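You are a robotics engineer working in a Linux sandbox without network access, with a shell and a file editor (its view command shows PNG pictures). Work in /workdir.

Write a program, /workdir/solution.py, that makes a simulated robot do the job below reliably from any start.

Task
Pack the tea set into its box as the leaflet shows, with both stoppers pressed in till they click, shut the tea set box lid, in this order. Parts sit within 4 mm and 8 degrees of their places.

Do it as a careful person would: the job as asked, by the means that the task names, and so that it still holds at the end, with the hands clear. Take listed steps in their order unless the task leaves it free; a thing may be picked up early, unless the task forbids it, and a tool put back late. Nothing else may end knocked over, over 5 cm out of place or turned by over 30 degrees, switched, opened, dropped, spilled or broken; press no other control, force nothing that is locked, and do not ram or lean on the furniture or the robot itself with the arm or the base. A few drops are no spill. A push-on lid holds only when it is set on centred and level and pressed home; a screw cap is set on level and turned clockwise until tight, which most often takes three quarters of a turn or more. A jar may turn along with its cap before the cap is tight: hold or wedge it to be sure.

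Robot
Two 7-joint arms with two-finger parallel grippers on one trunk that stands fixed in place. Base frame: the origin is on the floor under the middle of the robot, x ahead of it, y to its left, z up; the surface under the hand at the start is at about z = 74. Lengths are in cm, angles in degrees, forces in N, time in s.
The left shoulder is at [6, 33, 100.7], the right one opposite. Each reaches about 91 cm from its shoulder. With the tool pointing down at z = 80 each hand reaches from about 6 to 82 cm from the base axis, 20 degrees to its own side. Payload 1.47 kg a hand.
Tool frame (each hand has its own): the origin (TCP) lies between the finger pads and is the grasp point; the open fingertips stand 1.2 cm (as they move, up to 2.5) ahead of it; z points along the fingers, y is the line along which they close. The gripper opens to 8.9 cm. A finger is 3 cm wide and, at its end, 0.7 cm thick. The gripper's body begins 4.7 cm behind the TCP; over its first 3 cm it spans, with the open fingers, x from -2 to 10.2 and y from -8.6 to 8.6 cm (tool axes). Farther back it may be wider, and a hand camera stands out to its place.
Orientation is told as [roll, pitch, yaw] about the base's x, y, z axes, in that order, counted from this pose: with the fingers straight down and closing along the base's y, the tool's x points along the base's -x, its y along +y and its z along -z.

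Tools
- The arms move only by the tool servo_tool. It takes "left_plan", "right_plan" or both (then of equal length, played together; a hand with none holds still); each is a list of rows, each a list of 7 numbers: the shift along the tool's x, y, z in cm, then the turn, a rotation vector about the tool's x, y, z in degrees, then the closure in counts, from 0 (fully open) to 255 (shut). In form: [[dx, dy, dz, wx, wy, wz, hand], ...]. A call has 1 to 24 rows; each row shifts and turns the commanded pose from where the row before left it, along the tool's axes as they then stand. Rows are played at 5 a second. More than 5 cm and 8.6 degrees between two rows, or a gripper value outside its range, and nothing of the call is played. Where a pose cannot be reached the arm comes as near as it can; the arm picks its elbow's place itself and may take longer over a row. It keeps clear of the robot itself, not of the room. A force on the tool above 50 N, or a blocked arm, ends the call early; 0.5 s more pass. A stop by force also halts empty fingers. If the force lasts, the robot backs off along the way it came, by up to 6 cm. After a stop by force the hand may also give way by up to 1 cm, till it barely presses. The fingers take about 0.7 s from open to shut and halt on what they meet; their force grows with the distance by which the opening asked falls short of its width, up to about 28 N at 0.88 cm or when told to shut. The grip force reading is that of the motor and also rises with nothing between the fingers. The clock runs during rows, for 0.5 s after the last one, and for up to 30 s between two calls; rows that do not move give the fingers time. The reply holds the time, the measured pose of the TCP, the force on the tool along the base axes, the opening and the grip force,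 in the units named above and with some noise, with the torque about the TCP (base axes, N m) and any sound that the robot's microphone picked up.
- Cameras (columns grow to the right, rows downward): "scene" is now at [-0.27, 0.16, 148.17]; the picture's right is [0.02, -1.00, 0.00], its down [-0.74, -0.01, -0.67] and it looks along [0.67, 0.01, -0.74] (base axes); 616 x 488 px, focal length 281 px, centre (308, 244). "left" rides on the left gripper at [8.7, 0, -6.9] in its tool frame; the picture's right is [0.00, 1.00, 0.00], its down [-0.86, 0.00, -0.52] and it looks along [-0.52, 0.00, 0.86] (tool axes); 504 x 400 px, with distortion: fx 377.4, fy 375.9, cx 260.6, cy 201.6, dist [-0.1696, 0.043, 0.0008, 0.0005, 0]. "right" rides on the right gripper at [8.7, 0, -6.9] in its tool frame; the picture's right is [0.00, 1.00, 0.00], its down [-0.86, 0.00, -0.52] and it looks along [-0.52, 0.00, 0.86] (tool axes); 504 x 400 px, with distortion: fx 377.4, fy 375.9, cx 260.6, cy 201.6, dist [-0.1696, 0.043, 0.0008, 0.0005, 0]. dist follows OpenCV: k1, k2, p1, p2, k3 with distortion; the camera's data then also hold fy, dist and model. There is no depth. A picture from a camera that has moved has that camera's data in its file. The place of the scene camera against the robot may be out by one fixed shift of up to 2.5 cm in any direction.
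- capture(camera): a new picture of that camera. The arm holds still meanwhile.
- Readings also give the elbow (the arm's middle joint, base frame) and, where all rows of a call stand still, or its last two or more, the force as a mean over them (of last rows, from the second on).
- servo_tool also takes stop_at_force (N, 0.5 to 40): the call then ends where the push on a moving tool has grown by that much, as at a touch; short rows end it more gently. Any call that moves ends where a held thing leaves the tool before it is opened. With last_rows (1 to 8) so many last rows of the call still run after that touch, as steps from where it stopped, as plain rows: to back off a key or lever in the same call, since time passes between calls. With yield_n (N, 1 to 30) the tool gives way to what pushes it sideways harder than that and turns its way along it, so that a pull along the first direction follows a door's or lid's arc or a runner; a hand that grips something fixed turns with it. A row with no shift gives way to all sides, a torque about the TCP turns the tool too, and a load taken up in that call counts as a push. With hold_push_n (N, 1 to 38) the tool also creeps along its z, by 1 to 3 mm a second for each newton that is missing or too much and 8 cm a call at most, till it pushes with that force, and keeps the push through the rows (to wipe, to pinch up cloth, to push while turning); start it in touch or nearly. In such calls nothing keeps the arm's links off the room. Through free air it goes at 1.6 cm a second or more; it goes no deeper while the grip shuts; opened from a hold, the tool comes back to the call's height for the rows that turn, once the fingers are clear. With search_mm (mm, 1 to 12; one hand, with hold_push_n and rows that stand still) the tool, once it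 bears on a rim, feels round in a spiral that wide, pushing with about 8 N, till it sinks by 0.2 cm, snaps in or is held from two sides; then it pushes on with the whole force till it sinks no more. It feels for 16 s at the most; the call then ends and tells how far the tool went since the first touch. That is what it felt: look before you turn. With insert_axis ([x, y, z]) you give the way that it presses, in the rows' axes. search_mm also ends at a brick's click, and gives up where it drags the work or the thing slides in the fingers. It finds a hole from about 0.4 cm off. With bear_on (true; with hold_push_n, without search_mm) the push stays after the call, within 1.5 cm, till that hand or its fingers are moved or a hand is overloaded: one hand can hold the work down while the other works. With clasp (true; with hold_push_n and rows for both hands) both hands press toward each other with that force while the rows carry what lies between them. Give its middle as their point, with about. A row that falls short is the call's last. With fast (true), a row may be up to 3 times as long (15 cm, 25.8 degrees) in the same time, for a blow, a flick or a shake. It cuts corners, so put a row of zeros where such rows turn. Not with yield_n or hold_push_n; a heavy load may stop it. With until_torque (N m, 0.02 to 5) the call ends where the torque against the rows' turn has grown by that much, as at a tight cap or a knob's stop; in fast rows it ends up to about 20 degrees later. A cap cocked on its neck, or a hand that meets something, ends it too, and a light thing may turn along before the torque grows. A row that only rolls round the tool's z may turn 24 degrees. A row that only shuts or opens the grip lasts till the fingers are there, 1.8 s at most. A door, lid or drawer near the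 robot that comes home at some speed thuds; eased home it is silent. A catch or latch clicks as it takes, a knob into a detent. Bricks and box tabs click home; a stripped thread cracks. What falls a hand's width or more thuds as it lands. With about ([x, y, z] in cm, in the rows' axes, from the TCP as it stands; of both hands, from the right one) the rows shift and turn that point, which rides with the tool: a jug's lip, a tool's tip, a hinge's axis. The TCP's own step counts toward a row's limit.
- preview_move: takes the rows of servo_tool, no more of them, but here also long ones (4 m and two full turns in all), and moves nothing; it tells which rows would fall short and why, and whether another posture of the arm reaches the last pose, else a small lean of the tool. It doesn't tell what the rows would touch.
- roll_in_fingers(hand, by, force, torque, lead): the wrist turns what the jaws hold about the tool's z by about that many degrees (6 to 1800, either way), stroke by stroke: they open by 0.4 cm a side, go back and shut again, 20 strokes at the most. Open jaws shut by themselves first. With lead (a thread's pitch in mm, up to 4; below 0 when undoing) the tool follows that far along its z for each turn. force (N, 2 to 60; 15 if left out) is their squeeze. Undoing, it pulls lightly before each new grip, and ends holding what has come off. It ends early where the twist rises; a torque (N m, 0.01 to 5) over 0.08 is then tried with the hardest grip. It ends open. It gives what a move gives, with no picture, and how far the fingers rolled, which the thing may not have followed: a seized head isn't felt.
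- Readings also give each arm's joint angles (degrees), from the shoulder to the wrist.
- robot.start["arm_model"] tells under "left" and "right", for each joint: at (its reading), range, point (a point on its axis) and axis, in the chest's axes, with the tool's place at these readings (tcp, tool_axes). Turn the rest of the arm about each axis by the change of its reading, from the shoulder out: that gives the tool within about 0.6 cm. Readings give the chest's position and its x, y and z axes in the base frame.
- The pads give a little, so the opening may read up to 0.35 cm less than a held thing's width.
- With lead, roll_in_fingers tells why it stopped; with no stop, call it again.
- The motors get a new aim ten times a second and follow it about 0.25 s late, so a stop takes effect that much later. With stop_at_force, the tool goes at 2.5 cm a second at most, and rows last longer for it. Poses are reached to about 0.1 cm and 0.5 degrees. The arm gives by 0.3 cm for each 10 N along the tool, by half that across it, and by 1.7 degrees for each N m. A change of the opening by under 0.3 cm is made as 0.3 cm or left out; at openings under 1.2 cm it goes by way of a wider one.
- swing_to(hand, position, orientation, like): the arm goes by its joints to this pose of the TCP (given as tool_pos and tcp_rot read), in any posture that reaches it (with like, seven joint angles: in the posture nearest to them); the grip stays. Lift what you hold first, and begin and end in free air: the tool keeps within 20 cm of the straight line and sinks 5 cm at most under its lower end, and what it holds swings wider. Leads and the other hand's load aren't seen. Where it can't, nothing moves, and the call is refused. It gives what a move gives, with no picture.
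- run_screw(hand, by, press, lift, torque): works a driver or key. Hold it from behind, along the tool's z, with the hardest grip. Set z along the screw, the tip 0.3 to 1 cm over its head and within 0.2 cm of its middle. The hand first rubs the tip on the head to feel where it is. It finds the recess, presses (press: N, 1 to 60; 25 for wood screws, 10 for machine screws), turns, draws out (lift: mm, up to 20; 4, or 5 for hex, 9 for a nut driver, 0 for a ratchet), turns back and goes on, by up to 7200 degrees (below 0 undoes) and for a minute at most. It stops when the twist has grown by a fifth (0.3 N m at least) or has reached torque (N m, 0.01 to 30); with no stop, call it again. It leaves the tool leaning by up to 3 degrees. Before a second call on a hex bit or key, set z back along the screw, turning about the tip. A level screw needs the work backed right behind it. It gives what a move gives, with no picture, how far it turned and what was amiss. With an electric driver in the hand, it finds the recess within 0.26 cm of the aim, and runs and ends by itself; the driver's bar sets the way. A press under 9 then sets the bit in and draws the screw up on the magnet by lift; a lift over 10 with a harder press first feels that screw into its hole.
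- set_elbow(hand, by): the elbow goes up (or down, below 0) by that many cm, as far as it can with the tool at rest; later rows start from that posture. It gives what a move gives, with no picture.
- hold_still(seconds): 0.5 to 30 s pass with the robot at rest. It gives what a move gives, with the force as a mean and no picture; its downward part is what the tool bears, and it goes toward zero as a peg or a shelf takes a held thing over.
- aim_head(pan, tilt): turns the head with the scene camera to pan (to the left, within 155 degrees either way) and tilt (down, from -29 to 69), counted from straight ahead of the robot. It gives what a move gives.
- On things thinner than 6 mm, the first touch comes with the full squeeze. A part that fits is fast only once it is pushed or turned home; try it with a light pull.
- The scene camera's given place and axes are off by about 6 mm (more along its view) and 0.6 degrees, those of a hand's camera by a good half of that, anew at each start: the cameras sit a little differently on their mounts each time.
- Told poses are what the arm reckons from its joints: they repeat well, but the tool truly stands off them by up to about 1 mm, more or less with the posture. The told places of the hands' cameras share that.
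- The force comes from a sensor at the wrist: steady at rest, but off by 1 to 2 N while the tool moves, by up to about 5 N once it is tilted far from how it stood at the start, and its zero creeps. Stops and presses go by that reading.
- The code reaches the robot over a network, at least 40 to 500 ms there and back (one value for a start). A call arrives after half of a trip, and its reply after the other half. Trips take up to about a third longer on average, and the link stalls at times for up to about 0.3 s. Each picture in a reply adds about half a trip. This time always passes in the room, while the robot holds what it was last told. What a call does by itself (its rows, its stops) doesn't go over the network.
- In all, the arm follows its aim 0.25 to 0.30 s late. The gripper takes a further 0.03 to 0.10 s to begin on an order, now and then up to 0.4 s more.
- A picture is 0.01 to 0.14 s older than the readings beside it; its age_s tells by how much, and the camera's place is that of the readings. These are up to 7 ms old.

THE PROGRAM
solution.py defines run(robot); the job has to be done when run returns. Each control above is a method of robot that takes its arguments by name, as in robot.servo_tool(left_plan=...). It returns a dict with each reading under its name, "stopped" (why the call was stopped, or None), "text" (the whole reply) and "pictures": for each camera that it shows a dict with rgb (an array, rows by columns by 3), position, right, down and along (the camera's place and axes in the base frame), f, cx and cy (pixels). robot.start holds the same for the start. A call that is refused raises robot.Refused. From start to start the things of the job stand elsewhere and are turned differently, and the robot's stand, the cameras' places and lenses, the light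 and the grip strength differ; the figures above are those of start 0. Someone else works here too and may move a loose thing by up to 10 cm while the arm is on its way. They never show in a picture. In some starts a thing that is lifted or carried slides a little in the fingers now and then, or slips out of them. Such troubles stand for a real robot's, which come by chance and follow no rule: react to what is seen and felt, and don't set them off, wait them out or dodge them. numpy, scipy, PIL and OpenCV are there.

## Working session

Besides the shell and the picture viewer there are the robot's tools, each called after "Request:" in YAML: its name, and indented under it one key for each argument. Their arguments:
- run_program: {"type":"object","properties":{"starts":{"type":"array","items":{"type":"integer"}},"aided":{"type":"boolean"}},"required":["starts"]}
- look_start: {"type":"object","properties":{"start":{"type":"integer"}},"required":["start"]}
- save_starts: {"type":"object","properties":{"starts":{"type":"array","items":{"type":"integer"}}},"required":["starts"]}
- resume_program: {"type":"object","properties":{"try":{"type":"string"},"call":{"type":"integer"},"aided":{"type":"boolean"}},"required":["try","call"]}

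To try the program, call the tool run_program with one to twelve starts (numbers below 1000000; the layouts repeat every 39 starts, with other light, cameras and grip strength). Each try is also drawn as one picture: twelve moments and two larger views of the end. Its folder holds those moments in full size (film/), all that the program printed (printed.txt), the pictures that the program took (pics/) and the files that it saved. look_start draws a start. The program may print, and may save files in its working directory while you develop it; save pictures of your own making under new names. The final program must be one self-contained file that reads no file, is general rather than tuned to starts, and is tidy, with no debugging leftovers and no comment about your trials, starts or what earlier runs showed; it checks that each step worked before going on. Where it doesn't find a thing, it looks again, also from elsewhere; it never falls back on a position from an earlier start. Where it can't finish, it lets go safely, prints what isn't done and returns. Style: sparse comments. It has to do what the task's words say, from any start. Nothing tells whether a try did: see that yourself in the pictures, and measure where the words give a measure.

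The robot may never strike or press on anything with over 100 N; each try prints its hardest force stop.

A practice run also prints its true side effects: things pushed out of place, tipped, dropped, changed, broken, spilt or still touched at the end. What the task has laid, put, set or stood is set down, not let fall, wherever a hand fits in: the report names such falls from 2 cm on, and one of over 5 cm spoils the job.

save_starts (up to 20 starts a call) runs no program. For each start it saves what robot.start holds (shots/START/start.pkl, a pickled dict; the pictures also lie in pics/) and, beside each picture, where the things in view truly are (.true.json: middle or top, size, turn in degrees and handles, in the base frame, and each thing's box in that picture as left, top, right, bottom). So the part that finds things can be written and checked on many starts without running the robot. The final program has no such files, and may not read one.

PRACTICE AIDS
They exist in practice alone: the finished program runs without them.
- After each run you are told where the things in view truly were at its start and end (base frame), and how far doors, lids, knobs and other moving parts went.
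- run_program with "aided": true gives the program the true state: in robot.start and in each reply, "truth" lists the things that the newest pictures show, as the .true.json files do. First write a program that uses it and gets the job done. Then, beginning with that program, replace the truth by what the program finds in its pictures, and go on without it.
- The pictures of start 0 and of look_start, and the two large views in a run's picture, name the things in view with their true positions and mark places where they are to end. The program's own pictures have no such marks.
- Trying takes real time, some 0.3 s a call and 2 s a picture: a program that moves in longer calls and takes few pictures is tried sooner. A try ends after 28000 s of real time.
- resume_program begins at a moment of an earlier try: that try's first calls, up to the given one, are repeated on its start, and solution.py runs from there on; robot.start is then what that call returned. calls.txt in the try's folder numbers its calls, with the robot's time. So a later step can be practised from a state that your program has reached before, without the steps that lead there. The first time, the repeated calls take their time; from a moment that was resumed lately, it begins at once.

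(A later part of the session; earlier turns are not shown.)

Request:
run_program:
  starts: [2,12,8,24,33,5]
  aided: true

```text
start 2: the program ran to its end; ended at 697 s after 396 calls; force stops 0; side effects: none; picture: runs/024_start2/film.png
truly, at the start (base frame, cm): tea set box middle [46.8, -1.5, 75.8], turned -91.0 degrees; celadon pot middle [65.6, 35.8, 76.4], turned 66.0 degrees; celadon pot lid middle [45.3, 22.4, 75.4], turned -139.0 degrees; celadon pitcher middle [50.4, -27.3, 76.6], turned 12.0 degrees; celadon strainer middle [54.6, -38.3, 75.2], turned -61.0 degrees; small caddy middle [47.2, 30.1, 76.5], turned 95.0 degrees; small caddy middle [39.3, -27.6, 76.5], turned 48.0 degrees; celadon cup middle [64.5, 23.0, 75.5], turned 77.0 degrees; celadon cup middle [34.2, 27.4, 75.5], turned 54.0 degrees; celadon cup middle [29.5, 11.0, 75.5], turned 42.0 degrees; celadon cup middle [29.7, -14.4, 75.5], turned 92.0 degrees; celadon cup middle [40.1, -47.5, 75.5], turned -106.0 degrees; celadon cup middle [44.5, -38.2, 75.5], turned 66.0 degrees; clay tea pet middle [31.6, 35.9, 75.4], turned 138.0 degrees; clay lid rest middle [33.3, -39.2, 75.3], turned -125.0 degrees; bamboo scoop middle [62.5, -32.8, 74.7], turned -91.0 degrees
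truly, at the end (base frame, cm): tea set box middle [46.8, -1.5, 75.8], turned -91.0 degrees; small caddy middle [52.7, -15.2, 77.3], turned 47.0 degrees; celadon cup middle [39.5, -16.0, 77.4], turned 112.0 degrees; celadon cup middle [39.5, -10.3, 77.4], turned 81.0 degrees; clay lid rest middle [45.6, -13.5, 77.5], turned -125.0 degrees; tea set box lid middle [46.7, -1.5, 81.1], turned to -0.0 degrees (shut 0.0, open 108.0); cup box middle [35.5, -59.5, 76.2], turned -87.0 degrees; tea brick middle [45.0, -59.5, 75.3], turned -87.0 degrees
truly, parts that move: tea set box lid turns from 0 (shut) to 108 (open) degrees: -0 at the start, -0 to -0 on the way, -0 at the end
calls 396 pics 74 cpu 51

start 12: the program ran to its end; ended at 873 s after 451 calls; force stops 0; side effects: none; picture: runs/024_start12/film.png
truly, at the start (base frame, cm): tea set box middle [54.8, -5.7, 75.8], turned -91.0 degrees; celadon pot middle [67.3, 28.3, 76.4], turned 92.0 degrees; celadon pitcher middle [70.6, -48.8, 76.6], turned 6.0 degrees; celadon strainer middle [63.3, -38.9, 75.2], turned -108.0 degrees; small caddy middle [49.7, -38.8, 76.5], turned 112.0 degrees; celadon cup middle [53.6, 22.9, 75.5], turned 157.0 degrees; celadon cup middle [37.9, -4.5, 75.5], turned -124.0 degrees; celadon cup middle [40.4, 22.3, 75.5], turned 177.0 degrees; celadon cup middle [51.3, -53.7, 75.5], turned 14.0 degrees; celadon cup middle [39.6, -47.7, 75.5], turned 127.0 degrees; celadon cup middle [50.4, -30.1, 75.5], turned 88.0 degrees; clay tea pet middle [39.3, 11.2, 75.4], turned -176.0 degrees; clay lid rest middle [40.7, -36.2, 75.3], turned -156.0 degrees; bamboo scoop middle [73.0, -35.5, 74.7], turned -93.0 degrees; caddy stopper middle [40.5, 33.7, 75.1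], turned 21.0 degrees; caddy stopper middle [62.1, -49.9, 75.1], turned 42.0 degrees
truly, at the end (base frame, cm): tea set box middle [54.7, -5.8, 75.8], turned -90.0 degrees; celadon pot middle [60.8, -2.1, 77.2], turned -88.0 degrees; celadon pot lid middle [60.7, -2.9, 80.0], turned -90.0 degrees; celadon pitcher middle [60.7, -11.9, 77.4], turned -92.0 degrees; celadon strainer middle [60.8, -11.9, 80.2], turned -108.0 degrees; small caddy middle [60.9, 7.8, 77.3], turned -96.0 degrees; small caddy middle [60.7, -19.5, 77.3], turned 110.0 degrees; celadon cup middle [47.6, -2.8, 77.4], turned 171.0 degrees; celadon cup middle [47.8, 8.9, 77.4], turned -153.0 degrees; celadon cup middle [47.7, 3.2, 77.4], turned -126.0 degrees; celadon cup middle [47.5, -14.6, 77.4], turned 29.0 degrees; celadon cup middle [47.5, -20.4, 77.4], turned 126.0 degrees; celadon cup middle [47.6, -8.7, 77.4], turned 87.0 degrees; clay tea pet middle [53.9, 6.2, 77.6], turned -180.0 degrees; clay lid rest middle [53.6, -17.8, 77.5], turned -112.0 degrees; bamboo scoop middle [53.4, -6.3, 77.5], turned -90.0 degrees
truly, parts that move: tea set box lid turns from 0 (shut) to 108 (open) degrees: 108 at the start, 108 to 108 on the way, 108 at the end
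[431] the fingers missed the tab of the lid; trying again
[440] the fingers missed the tab of the lid; trying again
[449] the fingers missed the tab of the lid; trying again
calls 451 pics 81 cpu 59

start 8: the program ran to its end; ended at 709 s after 456 calls; force stops 0; side effects: none; picture: runs/024_start8/film.png
truly, at the start (base frame, cm): tea set box middle [61.1, -1.0, 75.8], turned 6.0 degrees; celadon pot middle [56.9, 33.2, 76.4], turned -99.0 degrees; celadon pitcher middle [63.9, -21.7, 76.6], turned 15.0 degrees; celadon strainer middle [34.8, -33.1, 75.2], turned 40.0 degrees; small caddy middle [47.4, 31.4, 76.5], turned -106.0 degrees; small caddy middle [32.4, -21.9, 76.5], turned 118.0 degrees; celadon cup middle [41.0, 19.6, 75.5], turned 104.0 degrees; celadon cup middle [37.5, 33.1, 75.5], turned 85.0 degrees; celadon cup middle [30.0, 16.5, 75.5], turned 128.0 degrees; celadon cup middle [43.8, -23.3, 75.5], turned 97.0 degrees; celadon cup middle [44.8, -34.2, 75.5], turned 16.0 degrees; celadon cup middle [35.6, -13.0, 75.5], turned 103.0 degrees; clay tea pet middle [30.6, 31.1, 75.4], turned -88.0 degrees; clay lid rest middle [55.3, -32.8, 75.3], turned -55.0 degrees; bamboo scoop middle [62.9, -43.2, 74.7], turned -73.0 degrees; caddy stopper middle [50.4, 22.7, 75.1], turned -5.0 degrees
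truly, at the end (base frame, cm): tea set box middle [61.3, -0.7, 75.8], turned 7.0 degrees; celadon cup middle [76.6, -6.0, 77.4], turned 150.0 degrees; tea set box lid middle [61.3, -0.8, 81.1], turned to -0.0 degrees (shut 0.0, open 108.0); cup box middle [35.5, -59.5, 76.2], turned -87.0 degrees; tea brick middle [45.0, -59.5, 75.3], turned -87.0 degrees
truly, parts that move: tea set box lid turns from 0 (shut) to 108 (open) degrees: -0 at the start, -0 to -0 on the way, -0 at the end
[156] doubt white stopper False
calls 455 pics 76 cpu 50

start 24: the program ran to its end; ended at 742 s after 420 calls; force stops 0; side effects: none; picture: runs/024_start24/film.png
truly, at the start (base frame, cm): tea set box middle [62.7, 1.0, 75.8], turned -85.0 degrees; celadon pot middle [61.3, 31.9, 76.4], turned -39.0 degrees; celadon pot lid middle [41.8, 6.2, 75.4], turned 20.0 degrees; celadon pitcher middle [27.0, -11.7, 76.6], turned -51.0 degrees; celadon strainer middle [59.3, -27.3, 75.2], turned -121.0 degrees; small caddy middle [48.5, 33.5, 76.5], turned -21.0 degrees; small caddy middle [35.7, -30.8, 76.5], turned 80.0 degrees; celadon cup middle [37.4, 25.1, 75.5], turned 90.0 degrees; celadon cup middle [26.6, 25.4, 75.5], turned 81.0 degrees; celadon cup middle [26.1, 34.2, 75.5], turned -108.0 degrees; celadon cup middle [37.7, -19.0, 75.5], turned 162.0 degrees; celadon cup middle [25.3, -33.3, 75.5], turned 101.0 degrees; celadon cup middle [33.4, 1.1, 75.5], turned -112.0 degrees; clay tea pet middle [43.3, 13.6, 75.4], turned 96.0 degrees; clay lid rest middle [24.5, -1.6, 75.3], turned -79.0 degrees; bamboo scoop middle [55.8, -44.8, 74.7], turned -38.0 degrees
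truly, at the end (base frame, cm): tea set box middle [62.7, 1.1, 75.8], turned -85.0 degrees; celadon pot middle [68.3, 5.3, 77.2], turned -93.0 degrees; celadon pot lid middle [68.3, 4.5, 80.0], turned -85.0 degrees; celadon pitcher middle [69.2, -4.5, 77.4], turned -83.0 degrees; celadon strainer middle [69.3, -4.5, 80.2], turned -100.0 degrees; small caddy middle [69.9, -11.9, 77.3], turned 85.0 degrees; tea set box lid middle [62.6, 1.1, 81.1], turned to -0.0 degrees (shut 0.0, open 108.0); cup box middle [30.5, -59.5, 76.2], turned -87.0 degrees; tea brick middle [40.0, -59.5, 75.3], turned -87.0 degrees; sample tin middle [49.5, -59.5, 76.2], turned -90.0 degrees
truly, parts that move: tea set box lid turns from 0 (shut) to 108 (open) degrees: -0 at the start, -0 to -0 on the way, -0 at the end
[96] the black caddy does not go into its place; trying again
calls 420 pics 76 cpu 44

start 33: the program ran to its end; ended at 1031 s after 600 calls; force stops 0; side effects: none; picture: runs/024_start33/film.png
truly, at the start (base frame, cm): tea set box middle [63.2, -2.1, 75.8], turned -95.0 degrees; celadon pot middle [79.6, 27.5, 76.4], turned -106.0 degrees; celadon pot lid middle [55.4, 21.9, 75.4], turned 14.0 degrees; celadon pitcher middle [47.5, -40.0, 76.6], turned -131.0 degrees; small caddy middle [70.1, 32.3, 76.5], turned -7.0 degrees; small caddy middle [64.8, -34.2, 76.5], turned 126.0 degrees; celadon cup middle [44.9, 27.7, 75.5], turned -71.0 degrees; celadon cup middle [56.2, 32.6, 75.5], turned -46.0 degrees; celadon cup middle [41.5, 15.4, 75.5], turned -148.0 degrees; celadon cup middle [62.9, -43.3, 75.5], turned 22.0 degrees; celadon cup middle [44.7, -21.9, 75.5], turned -15.0 degrees; celadon cup middle [52.0, -49.4, 75.5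], turned 154.0 degrees; clay tea pet middle [62.9, 24.6, 75.4], turned 120.0 degrees; clay lid rest middle [64.9, -55.1, 75.3], turned 86.0 degrees; bamboo scoop middle [75.1, -50.8, 74.7], turned -143.0 degrees; caddy stopper middle [45.5, -5.1, 75.1], turned 151.0 degrees
truly, at the end (base frame, cm): tea set box middle [63.7, -1.6, 75.8], turned -96.0 degrees; celadon pot middle [69.8, 0.2, 77.4], turned 87.0 degrees; celadon pot lid middle [70.0, 0.9, 80.2], turned -96.0 degrees; celadon pitcher middle [69.1, -8.3, 77.4], turned -95.0 degrees; celadon strainer middle [69.1, -8.3, 80.2], turned -102.0 degrees; small caddy middle [71.1, 11.4, 77.3], turned 17.0 degrees; small caddy middle [68.4, -16.0, 77.3], turned 121.0 degrees; celadon cup middle [56.9, 2.0, 77.4], turned -77.0 degrees; celadon cup middle [57.5, 7.8, 77.4], turned -112.0 degrees; celadon cup middle [58.1, 13.6, 77.4], turned -156.0 degrees; celadon cup middle [56.4, -3.7, 77.4], turned 92.0 degrees; celadon cup middle [55.2, -15.6, 77.4], turned -20.0 degrees; celadon cup middle [55.8, -9.7, 77.4], turned 163.0 degrees; clay tea pet middle [64.1, 10.4, 77.6], turned 84.0 degrees; clay lid rest middle [61.6, -13.4, 77.5], turned 79.0 degrees; bamboo scoop middle [62.3, -2.0, 77.5], turned -96.0 degrees
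[84] the black caddy is not where it was seen; trying again
[110] the black caddy does not go into its place; trying again
[151] the black caddy does not go into its place; trying again
[283] the black stopper does not go into its place; trying again
[308] doubt black stopper False
[579] the fingers missed the tab of the lid; trying again
[588] the fingers missed the tab of the lid; trying again
[600] the fingers missed the tab of the lid; trying again
aborted
calls 600 pics 110 cpu 67

start 5: the program ran to its end; ended at 674 s after 470 calls; force stops 0; side effects: none; picture: runs/024_start5/film.png
truly, at the start (base frame, cm): tea set box middle [63.7, 9.3, 75.8], turned -91.0 degrees; celadon pot middle [79.8, 41.4, 76.4], turned -126.0 degrees; celadon pot lid middle [43.9, 35.8, 75.4], turned 92.0 degrees; celadon pitcher middle [67.2, -13.9, 76.6], turned 102.0 degrees; celadon strainer middle [74.9, -33.6, 75.2], turned 123.0 degrees; small caddy middle [65.9, 44.6, 76.5], turned 85.0 degrees; small caddy middle [64.2, -24.4, 76.5], turned 19.0 degrees; celadon cup middle [52.2, 32.3, 75.5], turned 93.0 degrees; celadon cup middle [54.4, 44.6, 75.5], turned 101.0 degrees; celadon cup middle [68.7, 35.9, 75.5], turned 51.0 degrees; celadon cup middle [58.9, -14.1, 75.5], turned 85.0 degrees; celadon cup middle [42.0, -28.4, 75.5], turned 12.0 degrees; celadon cup middle [50.5, -21.4, 75.5], turned -152.0 degrees; clay tea pet middle [46.4, 44.2, 75.4], turned -99.0 degrees; clay lid rest middle [59.2, -37.1, 75.3], turned -30.0 degrees; bamboo scoop middle [76.3, -16.6, 74.7], turned 103.0 degrees
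truly, at the end (base frame, cm): tea set box middle [63.5, 9.5, 75.8], turned -92.0 degrees; celadon pot middle [69.8, 11.6, 77.5], turned 94.0 degrees; celadon pot lid middle [69.9, 12.5, 80.2], turned -90.0 degrees; celadon pitcher middle [69.4, 3.2, 77.4], turned -92.0 degrees; celadon strainer middle [69.4, 3.2, 80.2], turned 180.0 degrees; small caddy middle [70.1, 23.0, 77.3], turned 70.0 degrees; small caddy middle [69.2, -4.4, 77.3], turned 78.0 degrees; celadon cup middle [56.8, 18.6, 77.4], turned 90.0 degrees; celadon cup middle [56.6, 12.7, 77.4], turned 49.0 degrees; celadon cup middle [56.2, 1.0, 77.4], turned 84.0 degrees; celadon cup middle [56.4, 6.8, 77.4], turned -79.0 degrees; bamboo scoop middle [62.2, 8.9, 77.9], turned 88.0 degrees; caddy stopper middle [70.1, 22.9, 80.2], turned 21.0 degrees; caddy stopper middle [69.2, -4.4, 80.1], turned -150.0 degrees; tea set box lid middle [63.5, 9.5, 81.1], turned to -0.0 degrees (shut 0.0, open 108.0); cup box middle [50.5, -49.5, 76.2], turned -87.0 degrees
truly, parts that move: tea set box lid turns from 0 (shut) to 108 (open) degrees: -0 at the start, -0 to -0 on the way, -0 at the end
[91] the black caddy does not go into its place; trying again
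[168] the pot does not go into its place; trying again
[235] doubt black stopper False
[305] the fingers missed the scoop; trying again
calls 470 pics 84 cpu 48
```

```bash
cd /workdir; wc -l src/*.py; cat src/a_models.py src/b_arm.py
```

```text
  307 src/a_models.py
  218 src/b_arm.py
  354 src/c_vision.py
   83 src/d_scene.py
  162 src/e_world.py
  275 src/f_plan.py
  500 src/g_job.py
 1899 total
"""Pack the tea set into its box as the leaflet shows, then shut the lid.

Units are cm, degrees and N. A tool state is (x, y, z, heading, tilt): the TCP, the compass
direction of the hand's camera side, and how far the fingers swing up toward that side.
"""
import copy
import itertools
from collections import Counter
from contextlib import contextmanager, suppress
from dataclasses import dataclass, field, replace

import cv2
import numpy as np
from scipy import ndimage
from scipy.optimize import minimize
from scipy.sparse.csgraph import dijkstra
from scipy.spatial.transform import Rotation

TABLE, TABLE_DEPTH = 74.0, 70.0
UP = np.array([0.0, 0.0, 1.0])
DOWN = np.diag([-1.0, 1.0, -1.0])
SIDES = {'left': 1, 'right': -1}
OPEN = 8.88


class Mishap(Exception):
    """A step did not work out."""


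# ---------------------------------------------------------------- geometry

def sin(a):
    return np.sin(np.radians(a))


def cos(a):
    return np.cos(np.radians(a))


def wrap(a, period=360):
    return (a + period / 2) % period - period / 2


def bearing(v):
    return np.degrees(np.arctan2(v[..., 1], v[..., 0]))


def norm(v):
    return np.linalg.norm(v, axis=-1)


def grid(*axes):
    return np.stack(np.meshgrid(*axes, indexing='ij'), -1).reshape(-1, len(axes)).astype(float)


def frame(position=(0, 0, 0), turn=(0, 0, 0)):
    """4x4 transform from a position and a rotation vector, or a turn about z."""
    T = np.eye(4)
    T[:3, 3] = position
    T[:3, :3] = cv2.Rodrigues(np.radians(UP * turn if np.isscalar(turn) else np.array(turn, float)))[0]
    return T


def apply(T, points):
    return np.asarray(points, float) @ np.swapaxes(T[..., :3, :3], -1, -2) + (
        T[:3, 3] if T.ndim == 2 else T[:, None, :3, 3])


def inverse(T):
    return np.linalg.inv(T)


def twist(T):
    return np.r_[T[:3, 3], Rotation.from_matrix(T[:3, :3]).as_rotvec(degrees=True)]


def yaw_of(T):
    return float(bearing(T[:2, 0]))


def lean_of(T):
    return float(np.degrees(np.arccos(np.clip(T[2, 2], -1, 1))))


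def tool_frame(state):
    state = np.asarray(state, float)
    ch, sh, ct, st = cos(state[..., 3]), sin(state[..., 3]), cos(state[..., 4]), sin(state[..., 4])
    T = np.zeros(state.shape[:-1] + (4, 4))
    T[..., :3, 0] = np.stack([ch * ct, sh * ct, st], -1)
    T[..., :3, 1] = np.stack([sh, -ch, 0 * sh], -1)
    T[..., :3, 2] = np.stack([ch * st, sh * st, -ct], -1)
    T[..., :3, 3] = state[..., :3]
    T[..., 3, 3] = 1
    return T


def shifted(state, by):
    out = np.array(state, float)
    out[..., :3] += by
    return out


def backed_off(state, distance):
    return shifted(state, -distance * tool_frame(state)[..., :3, 2])


def between(a, b, step, turn):
    """States after a up to b, no farther apart than step and turn."""
    d = np.subtract(b, a)
    n = int(np.ceil(max(norm(d[:3]) / step, norm(d[3:]) / turn, 1e-6)))
    return a + np.arange(1, n + 1)[:, None] / n * d


def circle(r, z, n=32, centre=(0, 0)):
    a = np.arange(n) * 360 / n
    return np.c_[centre[0] + r * cos(a), centre[1] + r * sin(a), np.full(n, z)]


def outline(corners, step=None, closed=True):
    """Edge samples (point, tangent) along a polygon whose inside lies to its left."""
    corners = np.array(corners, float)
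    if step is None:
        tangent = np.roll(corners, -1, 0) - np.roll(corners, 1, 0) if closed else np.gradient(corners, axis=0)
        return np.stack([corners, tangent / norm(tangent)[:, None]], 1)
    ends = zip(corners, np.roll(corners, -1, 0) if closed else corners[1:])
    return np.array([(a + (b - a) * (i + 0.5) / n, (b - a) / norm(b - a)) for a, b in ends
                     for n in [int(np.ceil(norm(b - a) / step))] for i in range(n)])


def rectangle(x0, x1, y0, y1, z):
    return np.array([(x0, y0, z), (x1, y0, z), (x1, y1, z), (x0, y1, z)], float)


def cuboid(T, x, y, z):
    """A convex solid as six planes (normal, offset)."""
    normals = np.r_[T[:3, :3].T, -T[:3, :3].T]
    return np.c_[normals, normals @ T[:3, 3] + [x[1], y[1], z[1], -x[0], -y[0], -z[0]]]


# ---------------------------------------------------------------- the things

# Ranges of hue, saturation and brightness (in logs of the channels' ratios), counted from the table's.
ANY = (-999, 999)
GLARE, MIRRORED_BOX = (ANY, (0, 0.13), (0.15, 9)), ((110, 190), (0.1, 0.7), (-1.3, -0.45))
COLOURS = {
    'celadon': [((0, 56), (0.1, 0.4), ANY)],
    'orange': [((124, 152), (0.42, 1.4), ANY)],
    'clay': [((143, 167), (0.14, 0.45), (-1.3, -0.1))],
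    'bamboo': [((110, 128), (0.33, 0.78), ANY)],
    'white': [((70, 140), (0.035, 0.17), (-0.25, 9)), GLARE],
    'black': [(ANY, (0, 0.13), (-9, -0.25)), MIRRORED_BOX],
    'gloss': [(ANY, (0, 0.3), (-1.25, -0.3)), MIRRORED_BOX],
    'glare': [GLARE],
    'mesh': [(ANY, (0, 0.11), (-0.5, 9))],
    'leaf': [((50, 115), (0.15, 0.7), ANY), GLARE],
    'shade': [(ANY, ANY, (-9, -0.2))],
    'hollow': [(ANY, (0, 0.15), (-9, -0.85))],
}
NO_EDGES = np.zeros((0, 2, 3))


@dataclass(eq=False)
class Kind:
    name: str
    colour: str
    profile: list               # (radius, height) from the foot up
    width: float                # between the pads
    tips: float                 # height of the fingertips over the foot
    contact: float              # height at which the pads bear
    heart: tuple                # (radius, height, colour) of a telling patch on top
    rings: list = ()            # (radius, height) of edges inside the silhouette
    marks: np.ndarray = None    # edges that show how it is turned
    period: int = 0             # turn after which it looks the same, 0 if round
    askew: tuple = range(0, 360, 15)    # allowed headings of the grip against its x axis
    lobes: list = ()            # (x, radius, foot, top) of what stands out from the body
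    cloud: np.ndarray = None
    leeway: float = 1.2         # by how much the fingers open wider than it is

    def __post_init__(self):
        self.r, self.z = np.array(self.profile, float).T
        self.radius, self.height = self.r.max(), self.z.max()
        self.round = self.cloud is None
        if self.round:
            # The upright walls of the black glaze mirror the table, so only what lies above them shows.
            lowest = self.z[self.r == self.radius].max() if self.colour == 'black' else 0
            self.cloud = np.vstack([circle(r, z, 56) for r, z in self.profile if z >= lowest])
        self.patch = ('hollow', self.height) if self.heart[2] == 'hollow' else (self.colour, self.cloud[:, 2].mean())
        self.inner = np.concatenate([NO_EDGES] + [outline(circle(r, z)) for r, z in self.rings])
        self.marks = NO_EDGES if self.marks is None else self.marks
        self.columns = np.array([(0, self.radius, 0, self.height), *self.lobes])
        self.hull = np.vstack([circle(r, z, 8, (x, 0)) for x, r, *ends in self.columns for z in ends] + [(0, 0, 0)])
        self.gape = min(self.width + self.leeway, OPEN)


def pot_marks():
    handle = [(-3.9, 0.45, 3.7), (-4.9, 0.45, 3.3), (-5.4, 0, 2.8), (-4.9, -0.45, 3.3), (-3.9, -0.45, 3.7)]
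    return np.r_[outline(handle, 0.25, False), outline(circle(0.24, 4.48, 10, (4.56, 0)))]


def pitcher_marks():
    a = np.linspace(-45, 45, 31)
    r = 2.59 + 0.62 * np.clip(1.04 - np.hypot(a, 5) / 31.5, 0, 1) ** 1.5
    return outline(np.c_[-r * cos(a), -r * sin(a), np.full(31, 5.2)], closed=False)


def pet_marks():
    corners = [(1.42, 0, 2.7), (0.8, 0.46, 2.75), (0.54, 0.54, 2.75), (0.46, 0.8, 2.75)]
    return outline(np.vstack([apply(frame(turn=a), corners) for a in range(0, 360, 90)]), 0.3)


def caddy(colour):
    return Kind(f'{colour} caddy', colour, [(2.0, 0), (2.67, 0.67), (2.77, 1.0), (2.77, 3.3), (2.73, 3.56),
                                            (2.0, 4.5), (2.0, 5.0)], 5.45, 2.7, 3.1,
                (1.3, 5.0, 'hollow' if colour == 'black' else 'shade'), [(1.66, 5.0)])


def stopper(colour):
    return Kind(f'{colour} stopper', colour, [(1.3, 0), (1.55, 0.8), (2.05, 0.82), (2.05, 1.97), (1.98, 2.05),
                                              (1.0, 2.2)], 4.05, 1.05, 1.7,
                (1.0, 2.2, 'gloss' if colour == 'black' else 'glare'))


SIDEWAYS = [a + b for a in (0, 180) for b in range(-45, 46, 15)]
POT = Kind('pot', 'celadon', [(1.9, 0), (2.95, 0.57), (3.53, 1.59), (3.65, 2.5), (3.45, 3.33), (3.06, 4.0),
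                              (2.14, 4.76)], 7.2, 2.3, 2.55, (1.3, 4.54, 'shade'), [(1.7, 4.54)], pot_marks(), 360,
           SIDEWAYS, [(-4.6, 0.9, 1.2, 4.0), (4.0, 1.0, 2.0, 4.6)])
PITCHER = Kind('pitcher', 'celadon', [(2.04, 0), (2.86, 0.97), (2.91, 1.25), (2.91, 2.53), (2.5, 4.2), (2.61, 5.1),
                                      (2.5, 5.25)], 5.2, 4.2, 4.9, (1.5, 5.07, 'shade'), [(2.25, 5.07)],
               pitcher_marks(), 360, SIDEWAYS)
STRAINER = Kind('strainer', 'celadon', [(1.62, 0), (1.98, 0.95), (2.91, 1.14), (2.97, 2.3), (2.8, 2.43)],
                5.9, 1.2, 2.0, (0.9, 0.94, 'mesh'), [(1.67, 0.94)])
POT_LID = Kind('pot lid', 'celadon', [(1.45, 0), (1.6, 0.65), (2.01, 0.78), (2.02, 0.9), (1.7, 1.2), (0.4, 1.5),
                                      (0.56, 2.15), (0.38, 2.6), (0.1, 2.74)], 1.15, 1.6, 2.15, (1.4, 1.3, 'celadon'), (),
               outline(circle(0.16, 1.33, 8, (1.02, 0))), 360)
CUP = Kind('cup', 'celadon', [(1.3, 0), (2.05, 0.67), (2.26, 1.15), (2.38, 2.4), (2.55, 2.8), (2.45, 2.94)],
           5.05, 1.95, 2.7, (1.0, 1.5, 'celadon'))
PET = Kind('tea pet', 'orange', [(1.36, 0), (1.84, 0.35), (2.0, 0.6), (2.03, 1.3), (1.95, 1.95), (1.83, 2.19),
                                 (1.1, 2.44)], 4.0, 1.05, 1.45, (0.55, 2.75, 'leaf'), (), pet_marks(), 90)
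REST = Kind('lid rest', 'clay', [(1.57, 0), (1.66, 0.3), (1.68, 0.6), (1.4, 1.6), (1.58, 2.48), (1.52, 2.58)],
            3.1, 1.4, 2.3, (0.7, 2.6, 'clay'))
SCOOP = Kind('scoop', 'bamboo', [(1.5, 0), (1.5, 1.5)], 3.0, 0.65, 1.25, (0.8, 0.5, 'bamboo'),
             period=180, askew=(0, 180), lobes=[(x, 1.7, 0, 1.5) for x in (-4.4, -2.2, 2.2, 4.4)],
             cloud=np.array([(x, 1.5 * cos(a), 1.5 - 1.5 * sin(a)) for x in (-5.5, 5.5) for a in range(0, 181, 15)]))
# A scoop that lies across the reach is fetched nearer with a diagonal grip, in which it turns.
SCOOP_ASKEW = replace(SCOOP, profile=[(5.7, 0), (5.7, 1.5)], tips=0.3, contact=1.0, lobes=(), leeway=OPEN,
                      askew=[a + b for a in (0, 180) for b in (-45, -30, 30, 45)])
WHITE_CADDY, BLACK_CADDY = caddy('white'), caddy('black')
STOPPERS = WHITE_STOPPER, BLACK_STOPPER = stopper('white'), stopper('black')
FAINT = {BLACK_CADDY: 1.35, BLACK_STOPPER: 1.12, POT: 1.15}    # makes up for edges that hardly show

# The box: origin on the table under its middle, y toward the hinge.
HALF_X, HALF_Y, RIM, FOAM = 18.2, 11.2, 3.7, 3.38
LID_DEPTH, TAB, TAB_WIDTH = 4.5, (0, 23.55, 0.3), 3.2
LID_OPEN, LID_POISED = 108, 68      # angles at which the lid stands by itself
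LEAFLET = np.array([(-21, -9.65, 0), (21, -9.65, 0), (21, 5.7, 26.5), (-21, 5.7, 26.5)])     # its printed face


@dataclass(eq=False)
class Seat:
    kind: Kind
    at: tuple                   # of the part's foot, in the box or on its host
    radius: float = 0           # of the pocket
    host: Kind = None


SEATS = [Seat(WHITE_CADDY, (13.7, 6, 0.8), 2.865), Seat(BLACK_CADDY, (-13.7, 6, 0.8), 2.865),
         Seat(PITCHER, (6.1, 6, 0.8), 3.03), Seat(POT, (-3, 6, 0.8), 3.785),
         Seat(WHITE_STOPPER, (0, 0, 4.2), host=WHITE_CADDY), Seat(BLACK_STOPPER, (0, 0, 4.2), host=BLACK_CADDY),
         Seat(STRAINER, (0, 0, 4.2), host=PITCHER), Seat(POT_LID, (0, 0, 4.15), host=POT),
         Seat(REST, (12, -0.9, 2.2), 1.82), Seat(SCOOP, (0.5, -1.3, 2.8)), Seat(PET, (-12, -0.9, 2.2), 2.16),
         *[Seat(CUP, (5.85 * (i - 2.5), -7.1, 1.9), 2.48) for i in range(6)]]
KINDS = list(dict.fromkeys(seat.kind for seat in SEATS))


def box_edges():
    pockets = np.concatenate([outline(circle(s.radius, FOAM, 40, s.at)) for s in SEATS if s.radius])
    slot = (np.abs(pockets[:, 0, 0] + 3) < 4) & (np.abs(pockets[:, 0, 1] - 6) < 1.5)
    return np.r_[pockets[~slot], outline(rectangle(-5.14, 6.14, -2.94, 0.34, FOAM), 0.4),
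                 outline([(-6.9, 7.05, FOAM), (-9.1, 7.05, FOAM), (-9.1, 4.95, FOAM), (-6.9, 4.95, FOAM)], 0.4, False)]


BOX_EDGES = box_edges()
WALL_EDGES = outline(rectangle(0.4 - HALF_X, HALF_X - 0.4, 0.4 - HALF_Y, HALF_Y - 0.4, FOAM)[::-1], 1.0)


def lid_frame(box, angle):
    """Origin on the hinge, y away from it along the lid, z out through the lid's top."""
    return box @ frame((0, HALF_Y, RIM), (-angle, 0, 0)) @ frame(turn=180)


@dataclass(eq=False)
class Part:
    kind: Kind
    pose: np.ndarray
    votes: dict = field(default_factory=dict)
    trust: float = 0            # how sure it is that it stands there
    weight: float = 0           # how well its place was seen
    turn_weight: float = 0      # how well its turn was seen
    seat: Seat = None

    @property
    def sure(self):
        return self.trust > 0.5 or self.seat is not None

    @property
    def at(self):
        return self.pose[:3, 3]


# ---------------------------------------------------------------- the arms

CAMERA = np.array([[0, -0.856, -0.517, 8.7], [1, 0, 0, 0], [0, -0.517, 0.856, -6.9], [0, 0, 0, 1]])


def tip_ahead(opening):
    return float(np.interp(opening, [0, 1.88, 3.68, 5.4, 7.2, OPEN], [2.45, 2.52, 2.45, 2.21, 1.8, 1.21]))


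def finger_balls(opening):
    """Balls (x, y, z, radius) that fill both fingers, in the tool frame."""
    y, tip = opening / 2, tip_ahead(opening)
    elbow = np.array([np.interp(opening, [0, 3.7, OPEN], [4.0, 5.6, 7.4]), tip - 7.6])
    knuckle = np.array([y + 1.2, tip - 4.7])
    balls = [(x, y + 0.35, tip - h, 0.38) for x in (-1.25, 0, 1.25) for h in (0.35, 1.3, 2.4, 3.6)]
    balls += [(x, y + 0.85, tip - h, 0.42) for x in (-0.5, 0.5) for h in (1.25, 2.2, 3.2)]
    balls += [(x, *knuckle, 1.0) for x in (-0.6, 0.6)]
    balls += [(0, *(knuckle + elbow) / 2, 1.5), (0, *elbow, 1.7)]
    return np.r_[balls, np.multiply(balls, [1, -1, 1, 1])]


BODY_BALLS = np.array([(0.2, y, -7.2, 3.1) for y in (-2.6, 0, 2.6)] +
                      [(0, y, z, 4.0) for y in (-1.4, 1.4) for z in (-10.5, -13.5)] +
                      [(0, 0, z, 4.9) for z in (-17, -21, -25)] +
                      [(-4.6, 0, -9.3, 2.4), (-4.6, 0, -11.2, 2.4), (9.2, 0, -8.5, 2.5), (6.3, 0, -10.5, 1.6)])


class Chain:
    """Kinematics of one arm, solved for the posture with the elbow up."""

    def __init__(self, start, side):
        model = start['arm_model'][side]
        chest = frame(start['chest position'])
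        chest[:3, :3] = np.transpose(start['chest axes'])
        self.rest, self.range = np.radians(model['at']), np.radians(model['range'])
        self.points = apply(chest, model['point'])
        self.axes = np.array(model['axis']) @ chest[:3, :3].T
        self.axes /= norm(self.axes)[:, None]
        self.cross = np.array([np.cross(np.eye(3), a) for a in self.axes])
        self.tcp = apply(chest, model['tcp'])
        self.tool = Rotation.from_matrix(chest[:3, :3] @ np.transpose(model['tool_axes'])).as_matrix()
        self.shoulder = self.points[0]

    def forward(self, q):
        turn = (q - self.rest)[..., None, None]
        steps = np.eye(3) + np.sin(turn) * self.cross + (1 - np.cos(turn)) * (self.cross @ self.cross)
        R, t = np.tile(np.eye(3), (len(q), 1, 1)), np.zeros((len(q), 3))
        points, axes = np.empty((2, len(q), 7, 3))
        for i in range(7):
            points[:, i], axes[:, i] = R @ self.points[i] + t, R @ self.axes[i]
            R = R @ steps[:, i]
            t = points[:, i] - R @ self.points[i]
        return R @ self.tcp + t, R @ self.tool, points, axes

    def azimuth(self, states):
        wrist = backed_off(states, 24.7)[..., :3] - self.shoulder
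        return np.degrees(np.arctan2(wrist[..., 1], np.maximum(wrist[..., 0], 3)))

    def unwound(self, states):
        """The same states, with the heading that the last joint can reach without a full turn."""
        states, azimuth = np.array(states, float), self.azimuth(states)
        states[..., 3] = azimuth + wrap(states[..., 3] - azimuth)
        return states

    def guess(self, states, T):
        upper, fore, offset = 29.77, 35.12, 7.6
        azimuth = self.azimuth(states)
        wrist = T[:, :3, 3] - 24.7 * T[:, :3, 2] - self.shoulder
        lean = np.arctan2(T[:, 0, 2] * cos(azimuth) + T[:, 1, 2] * sin(azimuth), -T[:, 2, 2])
        out, up = norm(wrist[:, :2]) - offset * np.cos(lean), wrist[:, 2] - offset * np.sin(lean)
        d = np.clip(np.hypot(out, up), 14, 64)
        q = np.zeros((len(T), 7))
        q[:, 0] = np.radians(azimuth) * self.axes[0, 2]
        q[:, 1] = np.arctan2(out, up) - np.arccos((upper**2 + d**2 - fore**2) / (2 * upper * d)) - 0.177
        q[:, 3] = np.pi + 0.4 - np.arccos((upper**2 + fore**2 - d**2) / (2 * upper * fore))
        q[:, 5] = np.pi - lean - q[:, 1] - q[:, 3]
        q[:, 6] = np.radians(azimuth - states[:, 3]) * np.sign(self.axes[6] @ self.tool[:, 2])
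        return q

    def solve(self, states):
        """Joint angles for the states, and whether each is well within the arm's range."""
        T = tool_frame(states)
        q = self.guess(states, T)
        for _ in range(10):
            tcp, R, points, axes = self.forward(q)
            error = np.c_[(T[:, :3, 3] - tcp) / 30,
                          Rotation.from_matrix(T[:, :3, :3] @ R.transpose(0, 2, 1)).as_rotvec()]
            if np.abs(error).max() < 1e-3:
                break
            J = np.concatenate([np.cross(axes, tcp[:, None] - points) / 30, axes], 2)
            J[:, 2] = 0
            step = np.linalg.solve(J @ J.transpose(0, 2, 1) + 5e-4 * np.eye(7), J @ error[..., None])[..., 0]
            q += step * np.minimum(1, 0.5 / (np.abs(step).max(1, keepdims=True) + 1e-9))
        inside = (q > self.range[:, 0] + 0.12) & (q < self.range[:, 1] - 0.12)
        return q, (norm(error) < 0.005) & inside.all(1) & (q[:, 3] > 0.62) & (q[:, 5] > 0.2)

    def balls(self, q):
        """Balls along the upper arm, forearm and wrist."""
        points = self.forward(q)[2]
        share = np.linspace(0, 1, 8)[:, None]
        centres = np.concatenate([points[:, None, 1] + share[3:] * (points[:, None, 3] - points[:, None, 1]),
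                                  points[:, None, 3] + share[1:] * (points[:, None, 5] - points[:, None, 3])], 1)
        return centres, np.full(centres.shape[1], 6.5)

    def sweep(self, a, b):
        """Joint angles and tool poses on a swing from one (joints, pose) to another."""
        count = 2 + int(norm((b[0] - a[0]) * [70, 70, 50, 55, 30, 30, 14]) / 1.5)
        share = np.linspace(0, 1, count)[:, None]
        q = a[0] + share * (b[0] - a[0])
        tcp, R = self.forward(q)[:2]
        poses = np.tile(np.eye(4), (count, 1, 1))
        poses[:, :3, :3] = R
        poses[:, :3, 3] = tcp + (1 - share) * (a[1][:3, 3] - tcp[0]) + share * (b[1][:3, 3] - tcp[-1])
        return q, poses


class Arm:
    def __init__(self, robot, side):
        self.robot, self.side, self.reading = robot, side, robot.start
        self.chain = Chain(robot.start, side)
        self.home = np.array([28, 48 * SIDES[side], 112, 10 * SIDES[side], 10.0])
        self.aimed, self.opening, self.load, self.trail = self.pose, OPEN, None, []
        self.sounds = ''
        self.eye, self.balance, self.wide_view = np.zeros(6), np.zeros(2), None

    def read(self, name):
        return np.array(self.reading[f'{self.side}_{name}'], float)

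    @property
    def pose(self):
        T = frame(self.read('tool_pos'))
        T[:3, :3] = Rotation.from_euler('xyz', self.read('tcp_rot'), degrees=True).as_matrix() @ DOWN
        return T

    @property
    def state(self):
        T = self.pose
        return self.chain.unwound([*T[:3, 3], bearing(T[:2, 1]) + 90, np.degrees(np.arctan2(T[2, 0], -T[2, 2]))])

    @property
    def posture(self):
        return np.radians(self.read('joint angles')), self.pose

    def posture_at(self, state):
        return self.chain.solve(state[None])[0][0], tool_frame(state)

    def balls(self, posture):
        """The room that the arm takes up."""
        links, radii = self.chain.balls(posture[0][None])
        hand = np.r_[BODY_BALLS, [(0, y, -2, 4) for y in (-2.5, 2.5)]]
        return np.r_[np.c_[links[0], radii + 1.5], np.c_[apply(posture[1], hand[:, :3]), hand[:, 3] + 1.5]]

    def swing(self, posture):
        """Move by the joints, or in rows along the same path. Gives the reason if the move was stopped."""
        joints, T = posture
        self.trail.append(self.state)
        try:
            self.reading = self.robot.swing_to(
                hand=self.side, position=T[:3, 3].tolist(), like=np.degrees(joints).tolist(),
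                orientation=Rotation.from_matrix(T[:3, :3] @ DOWN).as_euler('xyz', degrees=True).tolist())
        except self.robot.Refused:
            return self.follow(np.r_[self.chain.sweep(self.posture, posture)[1][1:], [T]])
        self.aimed = self.pose if self.reading['stopped'] else T
        return self.reading['stopped']

    def play(self, rows, **options):
        closure = float(np.clip(255 * (1 - self.opening / OPEN), 0, 255))
        plan = [[*map(float, row), closure] for row in rows]
        self.reading = self.robot.servo_tool(**{f'{self.side}_plan': plan}, **options)
        self.sounds += ''.join(line for line in self.reading['text'].splitlines() if line.startswith('heard'))
        if self.reading['stopped']:
            self.aimed = self.pose
        return self.reading['stopped']

    def follow(self, poses, **options):
        """Move through the poses. Gives the reason if the move was stopped."""
        for first in range(0, len(poses), 23):
            rows = []
            for goal in poses[first:first + 23]:
                row = twist(inverse(self.aimed) @ goal)
                rows.append(row / max(1, norm(row[:3]) / 4.9, norm(row[3:]) / 8.5))
                self.aimed = self.aimed @ frame(rows[-1][:3], rows[-1][3:])
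            if stopped := self.play(rows + [np.zeros(6)], **options):
                return stopped
            if norm(twist(inverse(self.aimed) @ self.pose) * [1, 1, 1, 0.2, 0.2, 0.2]) > 0.6:
                self.aimed = self.pose
        return None

    def line(self, goal, step=1.0, **options):
        return self.follow(tool_frame(between(self.state, self.chain.unwound(goal), step, 4)), **options)

    def align(self, goal):
        """Come to rest exactly at the goal."""
        for _ in range(2):
            if stopped := self.line(goal):
                return stopped
            if norm(twist(inverse(self.aimed) @ self.pose) * [1, 1, 1, 0.1, 0.1, 0.1]) < 0.05:
                break
            self.play(np.zeros((1, 6)))
            self.aimed = self.pose
        return None

    def grip(self, opening):
        if abs(opening - self.opening) > 0.01:
            self.opening = opening
            self.play(np.zeros((1, 6)))

    def holds_load(self):
        return self.load is not None and self.read('opening') > max(self.load.kind.width - 0.75, 0.5)

    def look(self):
        view = View(self.robot.capture(camera=self.side)['pictures'][self.side], self.balance)
        view.mount(self.eye)
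        balls = finger_balls(float(self.read('opening')))
        view.cover_balls(apply(self.pose, balls[:, :3]), balls[:, 3] + 0.15)
        return view
```

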